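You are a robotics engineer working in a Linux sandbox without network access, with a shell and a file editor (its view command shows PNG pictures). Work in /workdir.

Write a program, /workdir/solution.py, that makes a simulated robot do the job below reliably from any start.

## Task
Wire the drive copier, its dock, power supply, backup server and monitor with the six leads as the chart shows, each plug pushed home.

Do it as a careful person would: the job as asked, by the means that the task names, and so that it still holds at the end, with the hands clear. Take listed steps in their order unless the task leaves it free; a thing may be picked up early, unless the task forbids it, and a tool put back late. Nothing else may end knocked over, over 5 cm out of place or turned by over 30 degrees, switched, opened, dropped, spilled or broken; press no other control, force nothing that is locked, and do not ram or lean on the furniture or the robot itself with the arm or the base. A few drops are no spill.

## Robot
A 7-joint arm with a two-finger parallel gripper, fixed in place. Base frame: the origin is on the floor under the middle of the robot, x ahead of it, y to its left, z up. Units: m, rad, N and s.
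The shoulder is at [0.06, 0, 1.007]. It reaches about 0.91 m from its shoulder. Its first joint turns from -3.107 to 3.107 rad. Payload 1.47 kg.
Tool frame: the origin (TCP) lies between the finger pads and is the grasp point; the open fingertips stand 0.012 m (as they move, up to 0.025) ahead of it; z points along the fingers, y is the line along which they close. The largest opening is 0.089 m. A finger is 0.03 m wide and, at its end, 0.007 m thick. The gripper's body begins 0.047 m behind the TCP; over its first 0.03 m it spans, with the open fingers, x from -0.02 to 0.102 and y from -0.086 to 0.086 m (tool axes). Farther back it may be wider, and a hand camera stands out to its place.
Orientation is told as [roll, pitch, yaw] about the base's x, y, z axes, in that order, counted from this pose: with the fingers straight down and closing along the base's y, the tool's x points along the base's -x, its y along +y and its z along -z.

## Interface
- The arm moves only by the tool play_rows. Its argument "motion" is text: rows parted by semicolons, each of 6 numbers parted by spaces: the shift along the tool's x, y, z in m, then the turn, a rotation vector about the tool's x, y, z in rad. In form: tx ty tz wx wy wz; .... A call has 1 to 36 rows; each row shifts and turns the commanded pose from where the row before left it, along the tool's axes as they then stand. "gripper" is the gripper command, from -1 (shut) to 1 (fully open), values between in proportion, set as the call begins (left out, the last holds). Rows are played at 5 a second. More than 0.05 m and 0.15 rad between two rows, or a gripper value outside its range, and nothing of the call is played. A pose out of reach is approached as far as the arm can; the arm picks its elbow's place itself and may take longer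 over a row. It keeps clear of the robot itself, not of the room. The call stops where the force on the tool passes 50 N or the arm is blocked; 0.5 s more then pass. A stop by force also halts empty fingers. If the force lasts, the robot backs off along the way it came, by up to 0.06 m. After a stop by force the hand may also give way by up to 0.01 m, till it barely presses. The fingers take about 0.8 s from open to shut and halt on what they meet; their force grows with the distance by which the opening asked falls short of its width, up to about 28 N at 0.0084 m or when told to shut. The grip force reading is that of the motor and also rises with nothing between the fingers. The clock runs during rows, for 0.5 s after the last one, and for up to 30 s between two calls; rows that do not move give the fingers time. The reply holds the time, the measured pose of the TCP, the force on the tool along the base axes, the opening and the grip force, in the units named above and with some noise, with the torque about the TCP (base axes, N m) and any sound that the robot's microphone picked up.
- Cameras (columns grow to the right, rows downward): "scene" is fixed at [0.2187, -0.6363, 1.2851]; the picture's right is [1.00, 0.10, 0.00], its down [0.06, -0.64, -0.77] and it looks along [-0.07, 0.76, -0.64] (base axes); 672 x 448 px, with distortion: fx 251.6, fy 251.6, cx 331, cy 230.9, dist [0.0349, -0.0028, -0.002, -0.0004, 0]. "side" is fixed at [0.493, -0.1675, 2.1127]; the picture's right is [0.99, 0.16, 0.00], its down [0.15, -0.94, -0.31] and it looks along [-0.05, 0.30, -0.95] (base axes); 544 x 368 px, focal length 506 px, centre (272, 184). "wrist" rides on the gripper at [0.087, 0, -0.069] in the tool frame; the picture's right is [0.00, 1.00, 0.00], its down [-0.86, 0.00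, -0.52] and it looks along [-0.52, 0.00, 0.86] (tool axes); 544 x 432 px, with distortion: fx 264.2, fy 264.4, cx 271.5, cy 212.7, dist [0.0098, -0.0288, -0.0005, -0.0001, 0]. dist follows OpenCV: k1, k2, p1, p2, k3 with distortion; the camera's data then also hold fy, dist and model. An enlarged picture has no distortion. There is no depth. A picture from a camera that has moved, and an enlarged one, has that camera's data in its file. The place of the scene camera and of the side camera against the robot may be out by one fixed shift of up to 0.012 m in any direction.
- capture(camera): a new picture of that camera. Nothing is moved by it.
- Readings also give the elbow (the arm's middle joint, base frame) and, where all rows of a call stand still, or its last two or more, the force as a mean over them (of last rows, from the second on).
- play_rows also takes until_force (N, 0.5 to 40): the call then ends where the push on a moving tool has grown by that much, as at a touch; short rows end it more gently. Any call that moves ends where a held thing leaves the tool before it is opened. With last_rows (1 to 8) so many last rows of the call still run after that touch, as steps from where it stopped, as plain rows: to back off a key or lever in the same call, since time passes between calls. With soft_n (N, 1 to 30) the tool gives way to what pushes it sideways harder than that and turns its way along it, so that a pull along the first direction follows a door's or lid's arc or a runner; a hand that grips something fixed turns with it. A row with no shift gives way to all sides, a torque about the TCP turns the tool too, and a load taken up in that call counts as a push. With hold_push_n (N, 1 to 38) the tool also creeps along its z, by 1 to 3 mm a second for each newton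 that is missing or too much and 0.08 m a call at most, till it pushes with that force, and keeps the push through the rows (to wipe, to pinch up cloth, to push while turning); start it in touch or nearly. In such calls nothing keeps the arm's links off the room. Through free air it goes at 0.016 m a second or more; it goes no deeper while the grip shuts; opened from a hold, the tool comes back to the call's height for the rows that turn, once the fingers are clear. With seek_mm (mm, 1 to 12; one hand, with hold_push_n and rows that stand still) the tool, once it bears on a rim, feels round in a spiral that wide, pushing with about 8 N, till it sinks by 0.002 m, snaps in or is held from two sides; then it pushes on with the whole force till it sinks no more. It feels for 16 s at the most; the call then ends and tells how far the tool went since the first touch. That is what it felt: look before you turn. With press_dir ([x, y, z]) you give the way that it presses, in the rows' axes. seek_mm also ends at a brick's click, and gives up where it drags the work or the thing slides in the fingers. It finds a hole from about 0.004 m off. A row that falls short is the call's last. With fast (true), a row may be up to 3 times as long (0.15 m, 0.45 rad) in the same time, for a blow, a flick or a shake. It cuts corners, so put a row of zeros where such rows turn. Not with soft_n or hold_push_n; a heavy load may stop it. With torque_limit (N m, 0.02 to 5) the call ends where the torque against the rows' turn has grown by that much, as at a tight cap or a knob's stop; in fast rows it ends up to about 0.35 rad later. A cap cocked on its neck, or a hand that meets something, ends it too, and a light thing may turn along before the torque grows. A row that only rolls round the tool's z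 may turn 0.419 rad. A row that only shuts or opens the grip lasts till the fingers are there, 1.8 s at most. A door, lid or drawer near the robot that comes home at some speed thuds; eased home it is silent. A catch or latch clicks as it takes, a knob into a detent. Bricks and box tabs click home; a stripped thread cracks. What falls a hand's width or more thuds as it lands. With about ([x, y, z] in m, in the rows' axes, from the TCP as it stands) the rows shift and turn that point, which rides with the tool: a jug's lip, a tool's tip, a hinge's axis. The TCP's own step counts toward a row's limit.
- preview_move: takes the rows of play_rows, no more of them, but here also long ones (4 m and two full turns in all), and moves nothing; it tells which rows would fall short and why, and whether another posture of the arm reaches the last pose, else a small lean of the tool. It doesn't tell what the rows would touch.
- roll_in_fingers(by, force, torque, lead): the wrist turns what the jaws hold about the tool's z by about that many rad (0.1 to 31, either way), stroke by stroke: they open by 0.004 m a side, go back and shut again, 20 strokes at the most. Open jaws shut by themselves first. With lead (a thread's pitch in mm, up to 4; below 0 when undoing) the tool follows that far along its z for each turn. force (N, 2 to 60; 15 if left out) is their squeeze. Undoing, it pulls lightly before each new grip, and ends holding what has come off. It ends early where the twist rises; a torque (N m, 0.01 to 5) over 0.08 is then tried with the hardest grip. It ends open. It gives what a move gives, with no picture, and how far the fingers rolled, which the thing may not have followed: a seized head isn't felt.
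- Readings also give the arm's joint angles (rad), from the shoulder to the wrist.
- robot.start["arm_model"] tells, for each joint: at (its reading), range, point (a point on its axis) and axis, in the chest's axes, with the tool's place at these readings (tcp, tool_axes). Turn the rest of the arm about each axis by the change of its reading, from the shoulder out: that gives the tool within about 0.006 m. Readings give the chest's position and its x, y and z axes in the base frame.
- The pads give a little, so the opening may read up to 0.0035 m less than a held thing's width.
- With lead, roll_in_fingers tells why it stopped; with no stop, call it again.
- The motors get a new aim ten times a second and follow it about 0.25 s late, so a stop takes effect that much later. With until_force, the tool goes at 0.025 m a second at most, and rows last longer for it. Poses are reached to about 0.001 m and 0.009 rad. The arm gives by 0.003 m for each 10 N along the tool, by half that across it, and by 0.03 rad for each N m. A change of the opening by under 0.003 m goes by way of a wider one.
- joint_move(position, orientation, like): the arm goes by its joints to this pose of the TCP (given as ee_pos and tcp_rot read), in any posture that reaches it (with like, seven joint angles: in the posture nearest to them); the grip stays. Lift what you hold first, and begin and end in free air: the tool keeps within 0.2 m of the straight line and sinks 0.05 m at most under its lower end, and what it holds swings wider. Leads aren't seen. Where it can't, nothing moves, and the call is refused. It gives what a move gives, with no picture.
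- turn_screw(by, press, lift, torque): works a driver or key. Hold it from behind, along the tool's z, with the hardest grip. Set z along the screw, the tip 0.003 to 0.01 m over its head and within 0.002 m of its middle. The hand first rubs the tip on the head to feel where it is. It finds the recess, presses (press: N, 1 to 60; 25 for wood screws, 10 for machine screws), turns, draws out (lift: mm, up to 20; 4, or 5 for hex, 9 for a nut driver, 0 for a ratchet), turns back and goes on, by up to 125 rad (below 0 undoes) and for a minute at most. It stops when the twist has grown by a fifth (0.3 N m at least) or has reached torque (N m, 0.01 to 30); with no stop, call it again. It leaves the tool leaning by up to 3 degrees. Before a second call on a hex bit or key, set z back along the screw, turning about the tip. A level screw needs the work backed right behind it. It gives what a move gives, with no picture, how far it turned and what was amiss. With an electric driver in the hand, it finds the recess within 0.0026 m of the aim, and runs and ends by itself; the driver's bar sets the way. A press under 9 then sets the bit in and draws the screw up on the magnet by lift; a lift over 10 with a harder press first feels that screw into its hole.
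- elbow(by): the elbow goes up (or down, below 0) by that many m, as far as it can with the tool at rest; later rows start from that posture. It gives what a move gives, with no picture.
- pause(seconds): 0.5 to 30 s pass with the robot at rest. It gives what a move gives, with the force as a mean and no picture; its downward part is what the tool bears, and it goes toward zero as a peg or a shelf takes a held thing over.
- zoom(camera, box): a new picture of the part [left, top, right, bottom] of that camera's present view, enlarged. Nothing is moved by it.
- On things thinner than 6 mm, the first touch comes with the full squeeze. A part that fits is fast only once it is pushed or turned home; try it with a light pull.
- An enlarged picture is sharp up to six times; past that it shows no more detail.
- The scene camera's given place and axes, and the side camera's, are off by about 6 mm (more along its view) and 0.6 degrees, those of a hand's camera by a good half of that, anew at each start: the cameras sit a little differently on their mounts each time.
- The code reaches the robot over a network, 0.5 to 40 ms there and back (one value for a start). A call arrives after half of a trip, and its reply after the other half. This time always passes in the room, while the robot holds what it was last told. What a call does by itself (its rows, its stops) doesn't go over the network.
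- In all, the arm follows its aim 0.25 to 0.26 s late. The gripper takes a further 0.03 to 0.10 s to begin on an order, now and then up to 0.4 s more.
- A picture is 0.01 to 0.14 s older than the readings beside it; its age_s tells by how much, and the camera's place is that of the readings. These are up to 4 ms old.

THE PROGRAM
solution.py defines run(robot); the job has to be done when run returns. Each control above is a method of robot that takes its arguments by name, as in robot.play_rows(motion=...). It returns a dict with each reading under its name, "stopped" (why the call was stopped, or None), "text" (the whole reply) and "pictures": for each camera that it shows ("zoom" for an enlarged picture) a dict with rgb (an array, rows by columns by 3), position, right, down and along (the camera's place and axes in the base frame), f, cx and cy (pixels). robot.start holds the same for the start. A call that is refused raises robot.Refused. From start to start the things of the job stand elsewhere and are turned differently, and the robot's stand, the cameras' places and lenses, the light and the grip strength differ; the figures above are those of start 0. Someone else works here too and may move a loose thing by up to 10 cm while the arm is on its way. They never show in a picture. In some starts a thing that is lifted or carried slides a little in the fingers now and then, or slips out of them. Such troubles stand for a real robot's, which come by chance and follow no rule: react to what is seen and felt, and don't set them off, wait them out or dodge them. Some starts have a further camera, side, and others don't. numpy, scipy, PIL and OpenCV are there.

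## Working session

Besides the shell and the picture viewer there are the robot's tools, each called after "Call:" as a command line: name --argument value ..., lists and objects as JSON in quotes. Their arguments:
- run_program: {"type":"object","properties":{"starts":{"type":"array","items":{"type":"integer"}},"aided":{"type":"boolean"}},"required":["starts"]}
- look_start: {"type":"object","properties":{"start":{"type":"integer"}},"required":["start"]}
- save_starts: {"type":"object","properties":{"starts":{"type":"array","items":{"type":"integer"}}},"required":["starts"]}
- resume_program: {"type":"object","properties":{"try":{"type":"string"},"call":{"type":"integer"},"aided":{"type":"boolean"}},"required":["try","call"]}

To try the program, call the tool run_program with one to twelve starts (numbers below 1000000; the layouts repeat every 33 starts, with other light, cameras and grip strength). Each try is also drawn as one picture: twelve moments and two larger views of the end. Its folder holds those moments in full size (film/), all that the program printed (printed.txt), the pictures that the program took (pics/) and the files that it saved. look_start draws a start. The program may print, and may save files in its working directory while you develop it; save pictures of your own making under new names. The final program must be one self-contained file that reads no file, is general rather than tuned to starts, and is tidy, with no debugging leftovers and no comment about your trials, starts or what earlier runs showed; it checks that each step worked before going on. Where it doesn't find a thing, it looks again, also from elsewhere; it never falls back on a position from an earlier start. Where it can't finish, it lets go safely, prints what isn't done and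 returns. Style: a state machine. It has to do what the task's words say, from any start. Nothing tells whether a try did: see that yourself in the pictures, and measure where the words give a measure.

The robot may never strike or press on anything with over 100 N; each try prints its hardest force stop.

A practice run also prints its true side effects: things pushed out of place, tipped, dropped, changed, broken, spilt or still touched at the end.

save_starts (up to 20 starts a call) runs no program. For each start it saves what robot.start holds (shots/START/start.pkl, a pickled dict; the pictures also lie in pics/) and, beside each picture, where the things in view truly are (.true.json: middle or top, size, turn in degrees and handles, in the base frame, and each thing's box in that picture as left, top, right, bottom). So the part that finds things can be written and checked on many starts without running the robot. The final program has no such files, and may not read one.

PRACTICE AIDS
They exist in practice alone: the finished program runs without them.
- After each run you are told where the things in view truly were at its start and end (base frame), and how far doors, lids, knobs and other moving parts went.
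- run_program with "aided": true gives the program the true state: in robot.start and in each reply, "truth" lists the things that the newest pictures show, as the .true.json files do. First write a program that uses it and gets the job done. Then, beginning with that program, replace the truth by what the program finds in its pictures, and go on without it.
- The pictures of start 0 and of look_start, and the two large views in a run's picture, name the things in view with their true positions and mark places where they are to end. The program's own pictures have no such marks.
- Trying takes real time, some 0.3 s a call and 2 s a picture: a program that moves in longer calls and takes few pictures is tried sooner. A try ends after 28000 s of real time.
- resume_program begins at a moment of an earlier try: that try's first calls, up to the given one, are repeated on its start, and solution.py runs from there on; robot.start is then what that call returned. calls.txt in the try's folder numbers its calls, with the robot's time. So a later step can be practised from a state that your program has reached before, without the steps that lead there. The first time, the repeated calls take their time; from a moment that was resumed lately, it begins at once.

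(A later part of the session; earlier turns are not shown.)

Call:
run_program --starts '[0,1,2,3,4,10,15,25,27,30]'

```text
start 0: the program ran to its end; ended at 27 s after 23 calls; force stops 0; side effects: none; picture: runs/006_start0/film.png
truly, at the start (base frame, m): red lead middle [0.399, 0.411, 0.742]; red plug middle [0.275, 0.507, 0.745], turned 54.0 degrees; red plug middle [0.306, 0.549, 0.745], turned 54.0 degrees; green lead middle [0.256, 0.407, 0.742]; green plug middle [0.125, 0.501, 0.745], turned 45.0 degrees; green plug middle [0.162, 0.538, 0.745], turned 45.0 degrees; white lead middle [0.596, 0.291, 0.743]; white plug middle [0.505, 0.338, 0.746], turned 48.0 degrees; white plug middle [0.54, 0.377, 0.746], turned 48.0 degrees; black lead middle [0.549, 0.138, 0.745]; black plug middle [0.473, 0.131, 0.746], turned 58.0 degrees; black plug middle [0.501, 0.175, 0.746], turned 58.0 degrees; yellow lead middle [0.776, 0.113, 0.743]; yellow plug middle [0.676, 0.146, 0.746], turned 79.0 degrees; yellow plug middle [0.686, 0.197, 0.746], turned 79.0 degrees; purple lead middle [0.618, -0.024, 0.743]
truly, at the end (base frame, m): red lead middle [0.399, 0.411, 0.742]; red plug middle [0.275, 0.507, 0.745], turned 54.0 degrees; red plug middle [0.306, 0.549, 0.745], turned 54.0 degrees; green lead middle [0.256, 0.407, 0.742]; green plug middle [0.125, 0.501, 0.745], turned 45.0 degrees; green plug middle [0.162, 0.538, 0.745], turned 45.0 degrees; white lead middle [0.596, 0.291, 0.743]; white plug middle [0.505, 0.338, 0.746], turned 48.0 degrees; white plug middle [0.54, 0.377, 0.746], turned 48.0 degrees; black lead middle [0.549, 0.138, 0.745]; black plug middle [0.473, 0.131, 0.746], turned 58.0 degrees; black plug middle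 [0.501, 0.175, 0.746], turned 58.0 degrees; yellow lead middle [0.776, 0.113, 0.743]; yellow plug middle [0.676, 0.146, 0.746], turned 79.0 degrees; yellow plug middle [0.686, 0.197, 0.746], turned 79.0 degrees; purple lead middle [0.618, -0.024, 0.743]
.645  0.3634 0.79  ] [ 0.0865 -0.0005 -0.07  ]
jump t 3.5 err mm [ 0.1  0.7 -0.3] [0.004 0.    0.002] None F [0.0, 0.0, -0.3] T [-0.01, 0.02, -0.02] w 0.0889 0.1 q [ 0.57 -0.43 -0.01  2.58 -0.    0.38  0.  ] []
like [ 0.5545 -0.4305  0.0003  2.5838  0.0019  0.3776 -0.0027]
go t 4.5 err mm [-0.  -0.4  0.6] [-0.002 -0.004 -0.004] None F [-0.2, 0.4, 0.2] T [-0.03, -0.01, 0.03] w 0.0361 0.1 q [ 0.56 -0.43 -0.01  2.58 -0.01  0.39  0.01] []
box [0.6065 0.3623 0.7462 0.7335] 94.91220760193131
dock t 7.4 err mm [ 0.8  0.8 -1.4] [-0.004 -0.002  0.001] None F [0.0, 0.9, 0.2] T [0.0, 0.01, 0.02] w 0.0361 0.0 q [ 1.52  0.97 -0.63  2.28 -0.34 -1.33  0.51] ['mean force: [0.02, 0.32, -0.12]']
dock t 9.6 err mm [-1.2 -1.1  0.8] [0.004 0.003 0.   ] None F [1.4, -0.4, -0.7] T [0.01, 0.04, -0.03] w 0.0361 0.0 q [ 2.41  0.81 -0.94  2.27  0.73 -0.17  0.38] ['mean force: [0.49, -0.25, -0.32]']
supply t 11.7 err mm [ 3.  -1.1  2.3] [-0.004 -0.002 -0.001] None F [-0.4, 0.4, -0.2] T [0.0, -0.01, 0.0] w 0.0361 0.2 q [ 0.96  0.5  -0.53  2.4  -1.04 -0.83  0.52] ['mean force: [-0.6, -0.17, 0.25]']
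supply t 13.9 err mm [-1.7  1.3 -0.7] [0.006 0.002 0.001] None F [0.8, -0.4, -0.3] T [0.03, 0.02, -0.01] w 0.0361 0.1 q [ 1.64  0.83 -0.34  2.43  0.69 -1.09  0.27] ['mean force: [0.23, -0.01, 0.3]']
copier t 16.2 err mm [-0.4 -2.2 -1.7] [-0.004 -0.002 -0.   ] None F [-0.2, -0.6, -1.0] T [0.0, 0.03, 0.04] w 0.0361 0.0 q [ 0.87  1.03 -0.71  2.32 -0.56 -1.55  0.49] ['mean force: [0.01, 0.16, 0.16]']
copier t 18.4 err mm [-0.4  1.4  2.1] [ 0.004  0.    -0.001] None F [1.1, 0.5, -0.6] T [-0.03, 0.02, 0.02] w 0.0361 0.1 q [ 1.78  0.56 -0.89  2.58  0.37 -0.45  0.44] ['mean force: [0.41, -0.41, -0.28]']
server t 20.8 err mm [-0.4 -0.5 -0.4] [-0.005 -0.004  0.   ] None F [0.4, -0.1, -0.2] T [0.0, -0.03, -0.04] w 0.0361 0.1 q [ 0.31  0.78 -0.6   1.9  -1.36 -0.98  0.85] ['mean force: [-0.07, 0.01, 0.11]']
server t 22.9 err mm [-0.3  1.1  2. ] [0.006 0.002 0.003] None F [-0.6, -0.4, 0.3] T [-0.02, 0.03, -0.02] w 0.0361 0.1 q [ 0.88  0.87 -0.45  2.35  0.25 -1.1   0.37] ['mean force: [0.13, 0.02, 0.18]']
monitor t 25.1 err mm [-1.7 -0.5 -1.2] [-0.004 -0.004  0.003] None F [0.2, 0.0, -0.2] T [0.01, 0.0, 0.03] w 0.0361 0.0 q [-0.1   1.39 -0.58  0.99 -1.11 -1.28  1.  ] ['mean force: [0.3, -0.18, -0.24]']
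monitor t 27.3 err mm [ 0.4 -0.3  0.3] [-0.001  0.    -0.001] None F [-0.4, -0.5, -0.4] T [-0.04, 0.01, -0.01] w 0.0361 0.1 q [ 0.57  0.73 -0.72  2.05 -0.81 -0.58  0.97] ['mean force: [-0.19, 0.14, -0.44]']

start 1: the program ran to its end; ended at 27 s after 23 calls; force stops 0; side effects: none; picture: runs/006_start1/film.png
truly, at the start (base frame, m): red lead middle [0.438, -0.129, 0.742]; red plug middle [0.42, 0.033, 0.745], turned -9.0 degrees; red plug middle [0.472, 0.025, 0.745], turned -9.0 degrees; green lead middle [0.36, 0.045, 0.742]; green plug middle [0.338, 0.206, 0.745], turned -2.0 degrees; green plug middle [0.39, 0.204, 0.745], turned -2.0 degrees; white lead middle [0.414, -0.361, 0.743]; white plug middle [0.395, -0.261, 0.746], turned -4.0 degrees; white plug middle [0.447, -0.264, 0.746], turned -4.0 degrees; black lead middle [0.32, -0.274, 0.743]; black plug middle [0.337, -0.173, 0.746], turned -24.0 degrees; black plug middle [0.384, -0.194, 0.746], turned -24.0 degrees; yellow lead middle [0.477, -0.597, 0.744]; yellow plug middle [0.41, -0.502, 0.746], turned 26.0 degrees; yellow plug middle [0.457, -0.479, 0.746], turned 26.0 degrees; purple lead middle [0.374, -0.533, 0.743]
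truly, at the end (base frame, m): red lead middle [0.438, -0.129, 0.742]; red plug middle [0.42, 0.033, 0.745], turned -9.0 degrees; red plug middle [0.472, 0.025, 0.745], turned -9.0 degrees; green lead middle [0.36, 0.045, 0.742]; green plug middle [0.338, 0.206, 0.745], turned -2.0 degrees; green plug middle [0.39, 0.204, 0.745], turned -2.0 degrees; white lead middle [0.414, -0.361, 0.743]; white plug middle [0.395, -0.261, 0.746], turned -4.0 degrees; white plug middle [0.447, -0.264, 0.746], turned -4.0 degrees; black lead middle [0.32, -0.274, 0.743]; black plug middle [0.337, -0.173, 0.746], turned -24.0 degrees; black plug middle [0.384, -0.194, 0.746], turned -24.0 degrees; yellow lead middle [0.477, -0.597, 0.744]; yellow plug middle [0.41, -0.502, 0.746], turned 26.0 degrees; yellow plug middle [0.457, -0.479, 0.746], turned 26.0 degrees; purple lead middle [0.374, -0.533, 0.743]
  0.  ] []
like [-0.4929 -0.8475  0.0002  2.8376  0.0009  0.5406 -0.0014]
go t 4.2 err mm [-0.3  0.1  0.4] [-0.001  0.005 -0.001] None F [-0.4, 0.5, -0.6] T [-0.01, -0.03, 0.0] w 0.0354 0.1 q [-0.49 -0.85 -0.    2.84 -0.01  0.53  0.  ] []
box [ 0.5313 -0.2682  0.7419 -0.0482] 79.20478323873267
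dock t 8.2 err mm [ 0.1 -0.1  0.7] [0.005 0.003 0.003] None F [-0.1, -0.4, 0.4] T [-0.05, -0.01, 0.04] w 0.0354 0.2 q [ 0.96 -1.67 -2.28  2.71 -2.67  0.22  0.44] ['mean force: [0.03, 0.24, -0.21]']
dock t 10.3 err mm [-0.4  0.5 -0.7] [-0.003  0.002 -0.002] None F [0.1, -0.9, 0.0] T [0.02, 0.0, 0.02] w 0.0354 0.1 q [ 1.65 -2.02 -1.92  3.08 -2.87  1.94  1.31] ['mean force: [-0.55, -0.41, -0.31]']
supply t 12.3 err mm [-0.5  1.6 -0.3] [-0.003 -0.005 -0.001] None F [0.4, -0.5, 0.5] T [0.02, 0.0, 0.0] w 0.0354 0.0 q [ 0.63 -1.2  -1.85  2.9  -2.16  0.34  0.51] ['mean force: [-0.29, -0.34, 0.55]']
supply t 15.8 err mm [ 0.9 -0.7  0.5] [0.006 0.001 0.005] None F [-0.2, 0.4, -0.5] T [-0.03, 0.05, 0.0] w 0.0354 0.0 q [ 1.75 -0.94 -1.84  3.07 -2.74  1.71  2.38] ['mean force: [0.06, -0.79, 0.0]']
copier t 17.1 err mm [ 16.4 179.4   0.1] [-0.281 -0.002  0.114] None F [0.5, -0.8, -0.6] T [0.0, 0.02, -0.02] w 0.0354 0.1 q [ 1.09 -0.07 -1.33  3.05 -3.06  1.08  3.06] ['out of reach, approached as far as the arm can: row 3 (row 3: joint 5, 7 at its end (1 is at the shoulder); short by 0.046 m and 0.087 rad)']
copier t 18.9 err mm [-0.6  1.  -0.2] [-0.     0.    -0.002] None F [0.1, 0.3, -0.5] T [0.05, 0.02, 0.04] w 0.0354 0.2 q [ 0.5  -0.25 -1.05  2.77 -2.6   0.41  2.53] ['mean force: [-0.25, -0.04, 0.17]']
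server t 21.2 err mm [-0.6 -0.6  0.6] [ 0.    -0.002  0.003] None F [-0.1, 0.6, -0.5] T [-0.02, 0.01, 0.02] w 0.0354 0.2 q [ 1.3  -1.02 -2.37  1.43 -2.86 -0.72  1.52] ['mean force: [-0.67, -0.56, 0.17]']
server t 23.4 err mm [ 1.1  0.7 -1.9] [-0.     0.006 -0.004] None F [-0.1, -0.3, 0.1] T [0.0, 0.01, 0.04] w 0.0354 0.1 q [ 0.62 -1.66 -1.94  2.38 -3.04  0.54  1.28] ['mean force: [0.02, 0.03, 0.02]']
monitor t 25.4 err mm [ 3.3 43.4  0.7] [-0.11   0.005  0.049] None F [0.0, -0.9, -0.2] T [-0.01, 0.01, -0.03] w 0.0354 0.0 q [ 1.57 -1.6  -2.52  0.45 -2.48 -1.08  1.32] ['out of reach, approached as far as the arm can: row 5 (row 5: the arm is stretched; short by 0.005 m and 0.017 rad)']
monitor t 27.5 err mm [ 1.3 -1.4 -0.6] [ 0.    -0.007 -0.006] None F [0.4, 0.3, 0.7] T [0.01, 0.03, 0.0] w 0.0354 0.1 q [ 1.33 -0.83 -2.48  1.73 -2.27 -0.15  1.46] ['mean force: [0.08, -0.16, -0.29]']

start 2: the program ran to its end; ended at 26 s after 23 calls; force stops 0; side effects: none; picture: runs/006_start2/film.png
truly, at the start (base frame, m): red lead middle [0.413, 0.266, 0.742]; red plug middle [0.278, 0.321, 0.745], turned 81.0 degrees; red plug middle [0.286, 0.373, 0.745], turned 81.0 degrees; green lead middle [0.243, 0.212, 0.742]; green plug middle [0.14, 0.337, 0.745], turned 30.0 degrees; green plug middle [0.185, 0.363, 0.745], turned 30.0 degrees; white lead middle [0.691, 0.067, 0.763]; white plug middle [0.623, 0.055, 0.746], turned 80.0 degrees; white plug middle [0.633, 0.106, 0.746], turned 80.0 degrees; black lead middle [0.488, 0.027, 0.743]; black plug middle [0.407, 0.09, 0.746], turned 38.0 degrees; black plug middle [0.448, 0.122, 0.746], turned 38.0 degrees; yellow lead middle [0.788, -0.097, 0.743]; yellow plug middle [0.686, -0.035, 0.746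], turned 46.0 degrees; yellow plug middle [0.722, 0.002, 0.746], turned 46.0 degrees; purple lead middle [0.727, -0.234, 0.743]
truly, at the end (base frame, m): red lead middle [0.413, 0.266, 0.742]; red plug middle [0.278, 0.321, 0.745], turned 81.0 degrees; red plug middle [0.286, 0.373, 0.745], turned 81.0 degrees; green lead middle [0.243, 0.212, 0.742]; green plug middle [0.14, 0.337, 0.745], turned 30.0 degrees; green plug middle [0.185, 0.363, 0.745], turned 30.0 degrees; white lead middle [0.691, 0.067, 0.763]; white plug middle [0.623, 0.055, 0.746], turned 80.0 degrees; white plug middle [0.633, 0.106, 0.746], turned 80.0 degrees; black lead middle [0.488, 0.027, 0.743]; black plug middle [0.407, 0.09, 0.746], turned 38.0 degrees; black plug middle [0.448, 0.122, 0.746], turned 38.0 degrees; yellow lead middle [0.788, -0.097, 0.743]; yellow plug middle [0.686, -0.035, 0.746], turned 46.0 degrees; yellow plug middle [0.722, 0.002, 0.746], turned 46.0 degrees; purple lead middle [0.727, -0.234, 0.743]
25 -0.5811  0.0004  2.6901  0.0026  0.4216 -0.0037]
go t 5.2 err mm [ 0.2 -0.2 -0.5] [0.001 0.    0.004] None F [0.4, -0.5, -0.2] T [-0.01, 0.0, 0.02] w 0.0351 0.0 q [ 0.32 -0.58  0.    2.69  0.01  0.42 -0.  ] []
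box [0.6297 0.1849 0.7428 0.7079] 88.29826676166309
dock t 7.9 err mm [-0.7 -1.3  0.7] [0.002 0.002 0.   ] None F [0.5, 0.5, -0.3] T [0.04, 0.0, -0.01] w 0.0351 0.0 q [ 2.56 -1.17 -2.24  2.79 -0.51 -0.85 -1.1 ] ['mean force: [-0.48, 0.44, -0.1]']
dock t 9.4 err mm [ 25.9 -12.3  -6.8] [ 0.167  0.097 -0.104] None F [-0.3, -0.7, -0.4] T [-0.03, -0.02, -0.01] w 0.0351 0.0 q [ 3.06 -1.52 -1.78  2.71  0.49 -1.65 -1.32] ['out of reach, approached as far as the arm can: row 5 (row 5: joint 1, 6 at its end (1 is at the shoulder); short by 0.014 m and 0.105 rad)']
supply t 11.3 err mm [-0.7  0.9 -1.4] [0.001 0.001 0.002] None F [0.3, -1.3, -0.9] T [-0.03, 0.0, 0.02] w 0.0351 0.0 q [ 2.07 -1.22 -1.54  2.83  0.87 -0.75 -1.9 ] ['mean force: [0.08, 0.01, -0.03]']
supply t 13.1 err mm [ 14.2 -25.    6.8] [ 0.167 -0.104 -0.104] None F [0.3, 0.2, 0.0] T [0.01, 0.0, 0.02] w 0.0351 0.1 q [ 3.06 -1.07 -2.22  2.79  0.3  -1.66 -0.73] ['out of reach, approached as far as the arm can: row 5 (row 5: joint 1, 6 at its end (1 is at the shoulder); short by 0.013 m and 0.105 rad)']
copier t 15.2 err mm [-1.7  3.1  2.2] [ 0.001 -0.004  0.005] None F [-0.2, 0.2, -0.1] T [-0.02, 0.02, -0.03] w 0.0351 0.1 q [ 2.13 -0.96 -2.48  2.54 -1.   -0.78 -0.49] ['mean force: [-0.04, 0.7, 0.13]']
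copier t 17.4 err mm [ 2.3 -3.6 -3.5] [-0.001  0.003  0.001] None F [1.5, -0.3, 0.3] T [-0.02, -0.03, 0.01] w 0.0351 0.1 q [ 2.82 -0.57 -2.14  2.72  0.76 -1.04 -0.54] ['mean force: [-0.22, -0.28, -0.26]']
server t 19.7 err mm [-0.7  2.6  3.3] [-0.003  0.001 -0.   ] None F [-0.8, 0.6, 0.2] T [-0.01, 0.03, 0.0] w 0.0351 0.1 q [ 1.77 -1.04 -1.99  2.09 -0.39  0.25 -1.02] ['mean force: [0.37, -0.17, -0.07]']
server t 21.8 err mm [ 1.7 -2.  -0.7] [ 0.003 -0.004 -0.003] None F [0.8, 0.4, -0.3] T [0.0, -0.01, 0.03] w 0.0351 0.0 q [ 2.26 -1.13 -2.25  2.4  -0.08 -1.11 -0.88] ['mean force: [-0.08, -0.66, 0.3]']
monitor t 24.0 err mm [-1.8  1.5 -1.9] [-0.     0.003 -0.002] None F [-0.4, 0.6, -0.5] T [-0.02, 0.0, -0.01] w 0.0351 0.1 q [ 1.88 -1.8  -1.66  1.35 -0.66  0.67 -1.29] ['mean force: [0.49, 0.23, -0.18]']
monitor t 26.1 err mm [-0.3 -1.8  1.1] [-0.003 -0.002  0.001] None F [0.2, 0.6, -0.3] T [0.04, -0.01, 0.0] w 0.0351 0.0 q [ 2.42 -0.71 -2.68  2.02 -0.5  -0.29 -0.06] ['mean force: [0.01, -0.5, -0.13]']

start 3: the program ran to its end; ended at 26 s after 23 calls; force stops 0; side effects: none; picture: runs/006_start3/film.png
truly, at the start (base frame, m): red lead middle [0.409, 0.285, 0.742]; red plug middle [0.325, 0.419, 0.745], turned 29.0 degrees; red plug middle [0.369, 0.444, 0.745], turned 22.0 degrees; green lead middle [0.436, 0.206, 0.745]; green plug middle [0.289, 0.284, 0.745], turned 56.0 degrees; green plug middle [0.315, 0.299, 0.745], turned 48.0 degrees; white lead middle [0.679, 0.092, 0.743]; white plug middle [0.577, 0.103, 0.746], turned 69.0 degrees; white plug middle [0.596, 0.152, 0.746], turned 69.0 degrees; black lead middle [0.564, 0.222, 0.743]; black plug middle [0.469, 0.26, 0.746], turned 53.0 degrees; black plug middle [0.498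, 0.301, 0.746], turned 55.0 degrees; yellow lead middle [0.803, -0.073, 0.743]; yellow plug middle [0.734, 0.025, 0.746], turned 22.0 degrees; yellow plug middle [0.783, 0.044, 0.746], turned 22.0 degrees; purple lead middle [0.738, -0.108, 0.743]
truly, at the end (base frame, m): red lead middle [0.409, 0.285, 0.742]; red plug middle [0.325, 0.419, 0.745], turned 29.0 degrees; red plug middle [0.369, 0.444, 0.745], turned 22.0 degrees; green lead middle [0.436, 0.206, 0.745]; green plug middle [0.289, 0.284, 0.745], turned 56.0 degrees; green plug middle [0.315, 0.299, 0.745], turned 48.0 degrees; white lead middle [0.679, 0.092, 0.743]; white plug middle [0.577, 0.103, 0.746], turned 69.0 degrees; white plug middle [0.596, 0.152, 0.746], turned 69.0 degrees; black lead middle [0.564, 0.222, 0.743]; black plug middle [0.469, 0.26, 0.746], turned 53.0 degrees; black plug middle [0.498, 0.301, 0.746], turned 55.0 degrees; yellow lead middle [0.803, -0.073, 0.743]; yellow plug middle [0.734, 0.025, 0.746], turned 22.0 degrees; yellow plug middle [0.783, 0.044, 0.746], turned 22.0 degrees; purple lead middle [0.738, -0.108, 0.743]
ike [ 0.3665 -0.3785  0.      2.5432  0.001   0.366  -0.0017]
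go t 4.8 err mm [ 0.6 -0.1 -0.3] [-0.003  0.    -0.001] None F [0.7, 0.0, -0.2] T [0.02, -0.03, 0.0] w 0.036 0.1 q [ 0.35 -0.38  0.02  2.54  0.01  0.37 -0.  ] []
box [0.6726 0.2194 0.7435 0.7425] 63.62210064764899
dock t 7.5 err mm [-0.7 -0.1  0.7] [ 0.004 -0.002  0.003] None F [0.4, -0.6, 0.2] T [0.0, -0.04, -0.02] w 0.036 0.0 q [ 2.66 -1.17 -2.22  2.67 -0.45 -0.83 -1.04] ['mean force: [-0.19, 0.2, -0.36]']
dock t 9.0 err mm [ 22.4 -12.9  -6.7] [ 0.166  0.102 -0.099] None F [0.9, 0.2, -0.3] T [-0.04, 0.01, 0.01] w 0.036 0.1 q [ 3.06 -1.7  -1.69  2.57  0.46 -1.65 -1.53] ['out of reach, approached as far as the arm can: row 5 (row 5: joint 1, 6 at its end (1 is at the shoulder); short by 0.013 m and 0.087 rad)']
supply t 10.9 err mm [ 2.  -2.5 -0.3] [-0.004 -0.002  0.007] None F [0.5, -0.3, 0.2] T [-0.04, -0.03, 0.03] w 0.036 0.1 q [ 2.22 -1.29 -1.56  2.64  0.96 -0.79 -2.01] ['mean force: [0.1, -0.03, -0.2]']
supply t 12.7 err mm [ 10.2 -16.6   5.9] [ 0.123 -0.073 -0.073] None F [0.2, -0.2, -0.1] T [-0.01, -0.02, -0.01] w 0.036 0.1 q [ 3.06 -1.23 -2.11  2.6   0.33 -1.65 -0.89] ['out of reach, approached as far as the arm can: row 5 (row 5: joint 1, 6 at its end (1 is at the shoulder); short by 0.006 m and 0.035 rad)']
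copier t 14.8 err mm [ 0.2 -0.1  0.7] [ 0.001 -0.005 -0.   ] None F [-1.2, 0.6, 0.2] T [0.0, 0.0, 0.0] w 0.036 0.2 q [ 2.06 -1.15 -2.26  2.43 -0.81 -0.55 -0.72] ['mean force: [0.58, 0.51, -0.28]']
copier t 16.9 err mm [-0.1  1.  -0.6] [0.    0.003 0.001] None F [0.1, 0.4, 0.2] T [0.01, 0.02, -0.02] w 0.036 0.1 q [ 2.86 -0.66 -2.14  2.52  0.83 -1.   -0.71] ['mean force: [0.1, -0.72, -0.27]']
server t 19.3 err mm [-2.8  1.2  0.6] [-0.002 -0.004  0.005] None F [-1.5, 0.2, 0.3] T [-0.01, 0.02, -0.02] w 0.036 0.0 q [ 2.02 -1.   -2.09  1.92 -0.11  0.26 -1.18] ['mean force: [0.38, -0.25, -0.04]']
server t 21.4 err mm [ 1.2 -2.2 -1. ] [ 0.005  0.005 -0.002] None F [0.0, 0.8, 0.4] T [-0.01, -0.04, 0.0] w 0.036 0.0 q [ 2.32 -1.26 -2.14  2.22  0.01 -1.03 -1.04] ['mean force: [-0.05, -0.12, 0.13]']
monitor t 23.5 err mm [-1.7 -0.2  2.8] [-0.001 -0.009  0.002] None F [-0.4, 0.8, 0.0] T [0.02, 0.0, 0.01] w 0.036 0.1 q [ 2.14 -1.68 -1.75  1.09 -0.38  0.68 -1.42] ['mean force: [0.26, -0.43, -0.22]']
monitor t 25.8 err mm [ 1.7 -0.4 -1.2] [ 0.001  0.007 -0.001] None F [0.9, 0.0, 0.4] T [-0.01, 0.01, 0.0] w 0.036 0.2 q [ 2.56 -0.82 -2.63  1.84 -0.13 -0.22 -0.4 ] ['mean force: [-0.02, -0.23, -0.66]']

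start 4: the program ran to its end; ended at 25 s after 23 calls; force stops 0; side effects: none; picture: runs/006_start4/film.png
truly, at the start (base frame, m): red lead middle [0.428, 0.431, 0.742]; red plug middle [0.295, 0.524, 0.745], turned 46.0 degrees; red plug middle [0.332, 0.561, 0.745], turned 46.0 degrees; green lead middle [0.378, 0.324, 0.742]; green plug middle [0.235, 0.4, 0.745], turned 53.0 degrees; green plug middle [0.266, 0.441, 0.745], turned 53.0 degrees; white lead middle [0.584, 0.213, 0.743]; white plug middle [0.511, 0.285, 0.746], turned 31.0 degrees; white plug middle [0.555, 0.312, 0.746], turned 31.0 degrees; black lead middle [0.52, 0.132, 0.743]; black plug middle [0.44, 0.166, 0.746], turned 67.0 degrees; black plug middle [0.461, 0.214, 0.746], turned 67.0 degrees; yellow lead middle [0.616, 0.063, 0.743]; yellow plug middle [0.518, 0.13, 0.747], turned 43.0 degrees; yellow plug middle [0.556, 0.166, 0.746], turned 43.0 degrees; purple lead middle [0.746, -0.01, 0.743]
truly, at the end (base frame, m): red lead middle [0.428, 0.431, 0.742]; red plug middle [0.295, 0.524, 0.745], turned 46.0 degrees; red plug middle [0.332, 0.561, 0.745], turned 46.0 degrees; green lead middle [0.378, 0.324, 0.742]; green plug middle [0.235, 0.4, 0.745], turned 53.0 degrees; green plug middle [0.266, 0.441, 0.745], turned 53.0 degrees; white lead middle [0.584, 0.213, 0.743]; white plug middle [0.511, 0.285, 0.746], turned 31.0 degrees; white plug middle [0.555, 0.312, 0.746], turned 31.0 degrees; black lead middle [0.52, 0.132, 0.743]; black plug middle [0.44, 0.166, 0.746], turned 67.0 degrees; black plug middle [0.461, 0.214, 0.746], turned 67.0 degrees; yellow lead middle [0.616, 0.063, 0.743]; yellow plug middle [0.518, 0.13, 0.747], turned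 43.0 degrees; yellow plug middle [0.556, 0.166, 0.746], turned 43.0 degrees; purple lead middle [0.746, -0.01, 0.743]
283  0.0024  0.3664 -0.0031]
go t 4.5 err mm [-0.6 -0.4 -0.4] [-0.001  0.     0.004] None F [-1.5, -0.1, -0.1] T [0.0, 0.02, -0.01] w 0.0353 0.0 q [ 0.53 -0.37  0.01  2.53  0.01  0.37 -0.01] []
box [0.6362 0.326  0.7411 0.7249] 63.092942583020324
dock t 7.4 err mm [-0.2 -1.2 -0.6] [ 0.     0.    -0.001] None F [-0.8, -0.3, 0.0] T [-0.03, 0.0, 0.03] w 0.0353 0.1 q [ 3.04 -1.23 -2.15  2.46 -0.21 -0.92 -1.06] ['mean force: [-0.32, 1.01, -0.15]']
dock t 8.3 err mm [ 57.  -28.3 -15.8] [ 0.381  0.238 -0.242] None F [-0.3, -0.9, -0.5] T [-0.01, -0.02, -0.04] w 0.0353 0.1 q [ 3.06 -1.79 -1.69  2.4   0.3  -1.27 -1.81] ['out of reach, approached as far as the arm can: row 2 (row 2: joint 1 at its end (1 is at the shoulder); short by 0.004 m and 0.035 rad)']
supply t 10.2 err mm [-0.4  0.7 -0. ] [-0.002  0.003  0.002] None F [-1.3, -0.5, 0.3] T [0.03, 0.03, -0.02] w 0.0353 0.1 q [ 2.55 -1.35 -1.57  2.44  1.01 -0.82 -2.12] ['mean force: [-0.29, -0.25, -0.2]']
supply t 11.7 err mm [ 13.2 -15.3   4.9] [ 0.118 -0.08  -0.078] None F [-0.7, 0.3, 0.0] T [-0.01, -0.01, -0.02] w 0.0353 0.1 q [ 3.06 -1.7  -1.81  2.4   0.21 -1.65 -1.49] ['out of reach, approached as far as the arm can: row 5 (row 5: joint 1, 6 at its end (1 is at the shoulder); short by 0.005 m and 0.035 rad)']
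copier t 13.9 err mm [-0.2 -1.6 -1.3] [-0.003  0.001  0.005] None F [0.6, 0.2, 0.3] T [-0.02, -0.03, -0.02] w 0.0353 0.1 q [ 2.15 -1.49 -1.95  2.55 -0.01 -0.72 -1.58] ['mean force: [-0.05, -0.15, -0.16]']
copier t 16.0 err mm [-0.   0.8 -0.4] [ 0.007  0.005 -0.003] None F [-1.2, 0.3, 0.8] T [-0.01, -0.01, -0.05] w 0.0353 0.1 q [ 2.94 -1.36 -1.75  2.25  0.82 -1.57 -1.2 ] ['mean force: [0.03, -0.13, -0.09]']
server t 18.3 err mm [-0.8  0.6 -0. ] [0.001 0.001 0.001] None F [-0.2, 0.5, 0.0] T [-0.02, -0.01, -0.01] w 0.0353 0.1 q [ 2.32 -0.7  -2.18  2.07  1.01  0.1  -1.92] ['mean force: [0.3, -0.06, -0.35]']
server t 20.5 err mm [-0.2 -1.  -0.1] [-0.006 -0.004 -0.006] None F [-0.3, -0.3, 0.9] T [0.0, -0.02, 0.02] w 0.0353 0.1 q [ 2.44 -1.76 -1.78  2.2   0.11 -1.38 -1.6 ] ['mean force: [-0.01, -0.48, 0.14]']
monitor t 22.6 err mm [-0.2 -0.  -0.5] [-0.001  0.005  0.003] None F [-0.3, -0.2, 0.2] T [0.01, -0.03, 0.0] w 0.0353 0.1 q [ 2.08 -1.44 -1.96  1.62  0.13  0.25 -1.67] ['mean force: [0.67, -0.12, -0.15]']
monitor t 24.7 err mm [-0.3 -0.3 -0.3] [-0.001 -0.002 -0.003] None F [-0.1, 0.1, -0.4] T [0.03, -0.02, -0.02] w 0.0353 0.1 q [ 2.61 -0.82 -2.29  1.94  0.86 -0.49 -1.27] ['mean force: [-0.32, 0.1, -0.68]']

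start 10: the program ran to its end; ended at 30 s after 23 calls; force stops 0; side effects: none; picture: runs/006_start10/film.png
truly, at the start (base frame, m): red lead middle [0.441, -0.051, 0.742]; red plug middle [0.415, 0.092, 0.745], turned 24.0 degrees; red plug middle [0.463, 0.113, 0.745], turned 24.0 degrees; green lead middle [0.266, -0.1, 0.742]; green plug middle [0.291, 0.06, 0.745], turned -18.0 degrees; green plug middle [0.34, 0.044, 0.745], turned -18.0 degrees; white lead middle [0.39, -0.428, 0.743]; white plug middle [0.425, -0.332, 0.746], turned -34.0 degrees; white plug middle [0.468, -0.361, 0.746], turned -34.0 degrees; black lead middle [0.281, -0.435, 0.743]; black plug middle [0.288, -0.333, 0.746], turned -18.0 degrees; black plug middle [0.337, -0.349, 0.746], turned -18.0 degrees; yellow lead middle [0.479, -0.582, 0.743]; yellow plug middle [0.41, -0.489, 0.747], turned 29.0 degrees; yellow plug middle [0.455, -0.463, 0.746], turned 29.0 degrees; purple lead middle [0.348, -0.636, 0.743]
truly, at the end (base frame, m): red lead middle [0.441, -0.051, 0.742]; red plug middle [0.415, 0.092, 0.745], turned 24.0 degrees; red plug middle [0.463, 0.113, 0.745], turned 24.0 degrees; green lead middle [0.266, -0.1, 0.742]; green plug middle [0.291, 0.06, 0.745], turned -18.0 degrees; green plug middle [0.34, 0.044, 0.745], turned -18.0 degrees; white lead middle [0.39, -0.428, 0.743]; white plug middle [0.425, -0.332, 0.746], turned -34.0 degrees; white plug middle [0.468, -0.361, 0.746], turned -34.0 degrees; black lead middle [0.281, -0.435, 0.743]; black plug middle [0.288, -0.333, 0.746], turned -18.0 degrees; black plug middle [0.337, -0.349, 0.746], turned -18.0 degrees; yellow lead middle [0.479, -0.582, 0.743]; yellow plug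 middle [0.41, -0.489, 0.747], turned 29.0 degrees; yellow plug middle [0.455, -0.463, 0.746], turned 29.0 degrees; purple lead middle [0.348, -0.636, 0.743]
  -0.004] None F [0.5, -0.6, -0.9] T [0.0, -0.04, 0.02] w 0.0358 0.0 q [-0.54 -0.7  -0.01  2.76  0.    0.47 -0.01] []
box [ 0.5315 -0.322   0.7438 -0.0306] 76.80988617499875
dock t 9.3 err mm [-0.1 -0.9 -0.4] [-0.001 -0.002 -0.004] None F [-0.7, -0.4, 0.1] T [0.02, -0.03, 0.01] w 0.0358 0.1 q [ 0.76 -1.66 -2.34  2.75 -2.55  0.21  0.23] ['mean force: [-0.38, 0.19, -0.24]']
dock t 12.4 err mm [-0.1  0.5 -0.3] [0.001 0.    0.001] None F [-0.3, 0.3, 0.5] T [0.01, 0.05, 0.01] w 0.0358 0.1 q [ 1.52 -1.87 -1.85  3.12 -2.73  1.86  1.42] ['mean force: [-0.31, -0.58, -0.07]']
supply t 14.3 err mm [-0.   0.7  1. ] [-0.002 -0.004  0.006] None F [-0.3, -0.4, -0.5] T [0.02, 0.02, -0.01] w 0.0358 0.0 q [ 0.57 -1.16 -1.83  2.86 -2.18  0.31  0.58] ['mean force: [-0.12, -0.53, 0.78]']
supply t 17.8 err mm [-0.2 -0.4 -1.3] [ 0.001  0.007 -0.001] None F [-0.9, 0.1, -0.2] T [0.01, -0.01, 0.01] w 0.0358 0.1 q [ 1.69 -0.88 -1.83  3.04 -2.69  1.69  2.43] ['mean force: [-0.17, -0.52, 0.04]']
copier t 19.2 err mm [ 19.9 201.8  -0.7] [-0.375 -0.005  0.147] None F [-0.1, 0.0, 0.5] T [-0.02, 0.0, 0.03] w 0.0358 0.0 q [ 1.51 -0.05 -1.84  3.   -3.06  1.06  3.07] ['out of reach, approached as far as the arm can: row 3 (row 3: joint 5, 7 at its end (1 is at the shoulder); short by 0.041 m and 0.087 rad)']
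copier t 21.4 err mm [ 1.4  1.8 -0.3] [-0.007  0.003  0.009] None F [0.6, 0.0, 0.3] T [-0.01, -0.03, 0.0] w 0.0358 0.2 q [-0.14 -0.04 -0.46  2.62 -3.06  0.3   3.07] ['mean force: [-0.42, -0.17, 0.3]']
server t 22.1 err mm [ 33.8 295.6  -0.3] [-0.474  0.004  0.428] None F [-0.4, -0.5, -0.7] T [-0.02, 0.03, 0.0] w 0.0358 0.1 q [-0.14 -0.04 -0.46  2.62 -3.06  0.3   3.07] ['out of reach, approached as far as the arm can: row 1 (row 1: joint 5, 7 at its end (1 is at the shoulder); short by 0.045 m and 0.105 rad)']
server t 26.1 err mm [ 0.2 -0.5  1. ] [ 0.002 -0.002 -0.006] None F [0.0, 0.6, 0.0] T [0.01, 0.03, 0.01] w 0.0358 0.1 q [ 0.73 -1.58 -1.9   2.17 -2.96  0.38  1.31] ['mean force: [0.36, -0.51, 0.06]']
monitor t 27.8 err mm [ 9.4 82.1  1.1] [-0.204  0.001  0.08 ] None F [-0.8, -0.1, -1.0] T [-0.02, -0.04, 0.0] w 0.0358 0.1 q [ 1.56 -1.58 -2.48  0.51 -2.5  -0.96  1.33] ['out of reach, approached as far as the arm can: row 4 (row 4: the arm is stretched; short by 0.004 m and 0.017 rad)']
monitor t 29.5 err mm [-0.   0.2  0.2] [-0.001  0.002 -0.003] None F [0.0, -0.5, 0.0] T [0.0, -0.01, 0.03] w 0.0358 0.1 q [ 1.57 -0.93 -2.72  1.35 -2.43 -0.37  1.72] ['mean force: [0.0, -0.23, -0.29]']

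start 15: the program ran to its end; ended at 27 s after 23 calls; force stops 0; side effects: none; picture: runs/006_start15/film.png
truly, at the start (base frame, m): red lead middle [0.475, -0.168, 0.742]; red plug middle [0.438, -0.01, 0.745], turned 4.0 degrees; red plug middle [0.49, -0.007, 0.745], turned 4.0 degrees; green lead middle [0.351, -0.11, 0.742]; green plug middle [0.304, 0.045, 0.745], turned 8.0 degrees; green plug middle [0.355, 0.052, 0.745], turned 8.0 degrees; white lead middle [0.407, -0.434, 0.743]; white plug middle [0.371, -0.338, 0.746], turned 6.0 degrees; white plug middle [0.422, -0.333, 0.746], turned 6.0 degrees; black lead middle [0.28, -0.399, 0.743]; black plug middle [0.275, -0.297, 0.746], turned -11.0 degrees; black plug middle [0.326, -0.307, 0.746], turned -11.0 degrees; yellow lead middle [0.47, -0.66, 0.743]; yellow plug middle [0.411, -0.566, 0.746], turned 33.0 degrees; yellow plug middle [0.455, -0.538, 0.746], turned 33.0 degrees; purple lead middle [0.34, -0.696, 0.743]
truly, at the end (base frame, m): red lead middle [0.475, -0.168, 0.742]; red plug middle [0.438, -0.01, 0.745], turned 4.0 degrees; red plug middle [0.49, -0.007, 0.745], turned 4.0 degrees; green lead middle [0.351, -0.11, 0.742]; green plug middle [0.304, 0.045, 0.745], turned 8.0 degrees; green plug middle [0.355, 0.052, 0.745], turned 8.0 degrees; white lead middle [0.407, -0.434, 0.743]; white plug middle [0.371, -0.338, 0.746], turned 6.0 degrees; white plug middle [0.422, -0.333, 0.746], turned 6.0 degrees; black lead middle [0.28, -0.399, 0.743]; black plug middle [0.275, -0.297, 0.746], turned -11.0 degrees; black plug middle [0.326, -0.307, 0.746], turned -11.0 degrees; yellow lead middle [0.47, -0.66, 0.743]; yellow plug middle [0.411, -0.566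, 0.746], turned 33.0 degrees; yellow plug middle [0.455, -0.538, 0.746], turned 33.0 degrees; purple lead middle [0.34, -0.696, 0.743]
 ] None F [0.0, 0.2, 1.0] T [0.01, 0.03, -0.01] w 0.0356 0.1 q [-0.58 -0.68 -0.02  2.74 -0.01  0.47  0.  ] []
box [ 0.5386 -0.3227  0.7365 -0.0736] 141.80763668949123
dock t 7.5 err mm [ 2.8 -0.1 -1.2] [-0.003 -0.002 -0.001] None F [0.5, 0.1, 0.0] T [0.01, 0.02, -0.01] w 0.0356 0.0 q [ 1.48 -1.2  -2.32  2.96 -0.61 -0.82 -1.24] ['mean force: [0.32, 0.64, -0.74]']
dock t 9.7 err mm [-1.3  0.  -0.9] [0.003 0.001 0.001] None F [-0.2, -0.7, 0.3] T [-0.02, 0.01, 0.01] w 0.0356 0.1 q [ 2.57 -1.03 -1.86  2.82  0.95 -1.64 -0.59] ['mean force: [0.08, -0.21, -0.14]']
supply t 11.6 err mm [ 0.6 -0.   2.8] [-0.005  0.    -0.004] None F [-0.1, 0.8, 0.5] T [-0.01, 0.01, -0.01] w 0.0356 0.1 q [ 0.89 -0.8  -1.55  3.07  0.26 -0.52 -1.26] ['mean force: [0.47, -0.15, -0.52]']
supply t 13.7 err mm [-15.5 -40.5  11.1] [ 0.258 -0.167 -0.149] stopped in row 4: the arm was blocked (arm near the robot's body); the commanded pose is now the measured one F [0.7, 1.1, 0.3] T [-0.05, -0.02, -0.02] w 0.0356 0.0 q [ 1.99 -0.95 -2.24  3.    0.17 -1.56 -0.74] ['stops so far: 1', "stopped in row 4: the arm was blocked (arm near the robot's body); the commanded pose is now the measured one"]
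copier t 15.8 err mm [0.8 1.5 0.7] [-0.003  0.001 -0.001] None F [0.5, 0.4, 0.3] T [0.0, -0.01, -0.02] w 0.0356 0.1 q [ 1.14 -0.99 -2.51  2.38 -1.45 -0.68 -0.18] ['mean force: [0.04, 0.16, -0.36]', 'stops so far: 1']
copier t 18.0 err mm [-1.6 -1.1 -1.7] [ 0.003 -0.004 -0.005] None F [-0.3, 0.0, -0.2] T [0.02, -0.01, -0.01] w 0.0356 0.0 q [ 1.79 -0.39 -2.22  2.89  0.43 -0.92 -0.39] ['mean force: [-0.25, -0.31, -0.71]', 'stops so far: 1']
server t 20.3 err mm [ 1.2  0.9 -1.3] [0.003 0.    0.002] None F [0.2, 0.4, 0.1] T [-0.02, -0.02, 0.07] w 0.0356 0.0 q [ 0.83 -1.31 -1.87  1.92 -0.72  0.52 -0.92] ['mean force: [-0.26, -0.27, -0.12]', 'stops so far: 1']
server t 22.4 err mm [-1.7 -0.9  3.7] [-0.004  0.003 -0.002] None F [0.1, 0.5, -1.0] T [0.02, 0.01, 0.01] w 0.0356 0.2 q [ 1.38 -0.99 -2.42  2.4  -0.32 -1.   -0.64] ['mean force: [-0.64, 0.06, 0.11]', 'stops so far: 1']
monitor t 24.6 err mm [-2.4  1.5 -3.1] [-0.     0.003  0.   ] None F [0.3, -0.2, 0.3] T [-0.01, -0.01, 0.0] w 0.0356 0.1 q [ 1.17 -1.79 -1.59  1.04 -0.57  0.9  -1.43] ['mean force: [0.08, -0.51, 0.11]', 'stops so far: 1']
monitor t 26.8 err mm [ 0.7 -2.1  1.6] [-0.001 -0.004 -0.001] None F [-0.2, 0.3, 0.9] T [-0.03, 0.0, 0.04] w 0.0356 0.1 q [ 1.34 -0.85 -2.48  1.89 -0.77 -0.14 -0.04] ['mean force: [-0.38, 0.29, 0.01]', 'stops so far: 1']

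start 25: the program ran to its end; ended at 29 s after 23 calls; force stops 0; side effects: none; picture: runs/006_start25/film.png
truly, at the start (base frame, m): red lead middle [0.48, 0.0, 0.743]; red plug middle [0.421, 0.144, 0.745], turned 23.0 degrees; red plug middle [0.469, 0.165, 0.745], turned 23.0 degrees; green lead middle [0.38, -0.007, 0.742]; green plug middle [0.29, 0.128, 0.745], turned 24.0 degrees; green plug middle [0.338, 0.149, 0.745], turned 24.0 degrees; white lead middle [0.42, -0.356, 0.743]; white plug middle [0.393, -0.28, 0.746], turned 11.0 degrees; white plug middle [0.444, -0.27, 0.746], turned 11.0 degrees; black lead middle [0.28, -0.324, 0.743]; black plug middle [0.28, -0.222, 0.746], turned -15.0 degrees; black plug middle [0.33, -0.235, 0.746], turned -15.0 degrees; yellow lead middle [0.475, -0.522, 0.743]; yellow plug middle [0.421, -0.416, 0.747], turned 14.0 degrees; yellow plug middle [0.471, -0.403, 0.746], turned 14.0 degrees; purple lead middle [0.322, -0.561, 0.743]
truly, at the end (base frame, m): red lead middle [0.48, 0.0, 0.743]; red plug middle [0.421, 0.144, 0.745], turned 23.0 degrees; red plug middle [0.469, 0.165, 0.745], turned 23.0 degrees; green lead middle [0.38, -0.007, 0.742]; green plug middle [0.29, 0.128, 0.745], turned 24.0 degrees; green plug middle [0.338, 0.149, 0.745], turned 24.0 degrees; white lead middle [0.42, -0.356, 0.743]; white plug middle [0.393, -0.28, 0.746], turned 11.0 degrees; white plug middle [0.444, -0.27, 0.746], turned 11.0 degrees; black lead middle [0.28, -0.324, 0.743]; black plug middle [0.28, -0.222, 0.746], turned -15.0 degrees; black plug middle [0.33, -0.235, 0.746], turned -15.0 degrees; yellow lead middle [0.475, -0.522, 0.743]; yellow plug middle [0.421, -0.416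, 0.747], turned 14.0 degrees; yellow plug middle [0.471, -0.403, 0.746], turned 14.0 degrees; purple lead middle [0.322, -0.561, 0.743]
.7, -0.2, 0.2] T [0.01, 0.0, -0.03] w 0.0886 0.1 q [-0.49 -0.94  0.    2.88 -0.01  0.6   0.01] []
like [-0.4935 -0.9422  0.0003  2.8775  0.0023  0.5954 -0.0034]
go t 3.8 err mm [-0.3  0.4 -0.1] [ 0.001  0.    -0.005] None F [-0.8, -0.6, 0.3] T [0.0, -0.01, 0.01] w 0.035 0.0 q [-0.48 -0.94 -0.01  2.88 -0.01  0.6  -0.  ] []
box [ 0.5314 -0.2681  0.7381 -0.1169] 136.34703332996594
dock t 7.5 err mm [ 0.5  3.2 -2.4] [-0.007  0.002  0.005] None F [0.2, -0.2, -0.1] T [0.04, 0.01, -0.01] w 0.035 0.1 q [-0.23  0.83 -0.02  2.8  -0.65 -1.58 -0.29] ['mean force: [0.14, 0.29, -0.36]']
dock t 9.7 err mm [ 0.3 -2.8  3.1] [ 0.007  0.001 -0.003] None F [-0.7, -0.8, -0.4] T [0.01, 0.0, 0.01] w 0.035 0.1 q [ 0.28  0.32  0.61  2.8   1.13 -0.96 -0.19] ['mean force: [0.02, -0.39, -0.26]']
supply t 11.7 err mm [-2.3  0.4 -3.9] [-0.001 -0.002  0.003] None F [0.3, 0.4, -0.3] T [-0.01, 0.04, 0.0] w 0.035 0.1 q [-0.76  0.22 -0.08  2.98 -0.99 -0.88 -0.05] ['mean force: [-0.55, -0.01, -0.04]']
supply t 15.0 err mm [ 1.6 -3.7  3.7] [-0.003 -0.004 -0.002] None F [-0.3, 0.3, 0.4] T [0.01, 0.01, 0.01] w 0.035 0.1 q [ 0.88  0.81 -0.27  2.88  0.88 -1.31  0.58] ['mean force: [-0.14, -0.38, 0.06]']
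copier t 16.7 err mm [ 22.4 138.8   0.5] [-0.187  0.003  0.075] None F [0.7, 0.8, -0.2] T [0.03, 0.02, 0.01] w 0.035 0.1 q [ 1.18  2.05 -1.    2.93  0.27 -1.65  1.93] ['out of reach, approached as far as the arm can: row 3 (row 3: joint 2, 6 at its end (1 is at the shoulder); short by 0.009 m and 0.017 rad)']
copier t 18.5 err mm [ 0.1 -0.9 -0.2] [-0.001  0.005 -0.004] None F [0.2, 0.7, 0.4] T [0.03, -0.01, 0.01] w 0.035 0.1 q [ 1.06  1.63 -1.6   2.87 -0.8  -1.29  1.92] ['mean force: [-0.56, -0.18, -0.52]']
server t 20.9 err mm [-3.   1.4  3.4] [0.004 0.002 0.005] None F [0.3, -0.7, 0.4] T [0.0, -0.02, 0.0] w 0.035 0.1 q [-0.7   1.09 -0.99  1.73 -1.34 -1.5   0.83] ['mean force: [0.05, -0.1, -0.26]']
server t 23.1 err mm [ 2.1 -1.2 -3.9] [ 0.001 -0.002 -0.008] None F [-0.1, -0.9, 0.6] T [0.0, 0.01, 0.02] w 0.035 0.1 q [-0.43  0.92 -0.56  2.49 -0.24 -1.44  0.4 ] ['mean force: [-0.17, 0.07, 0.15]']
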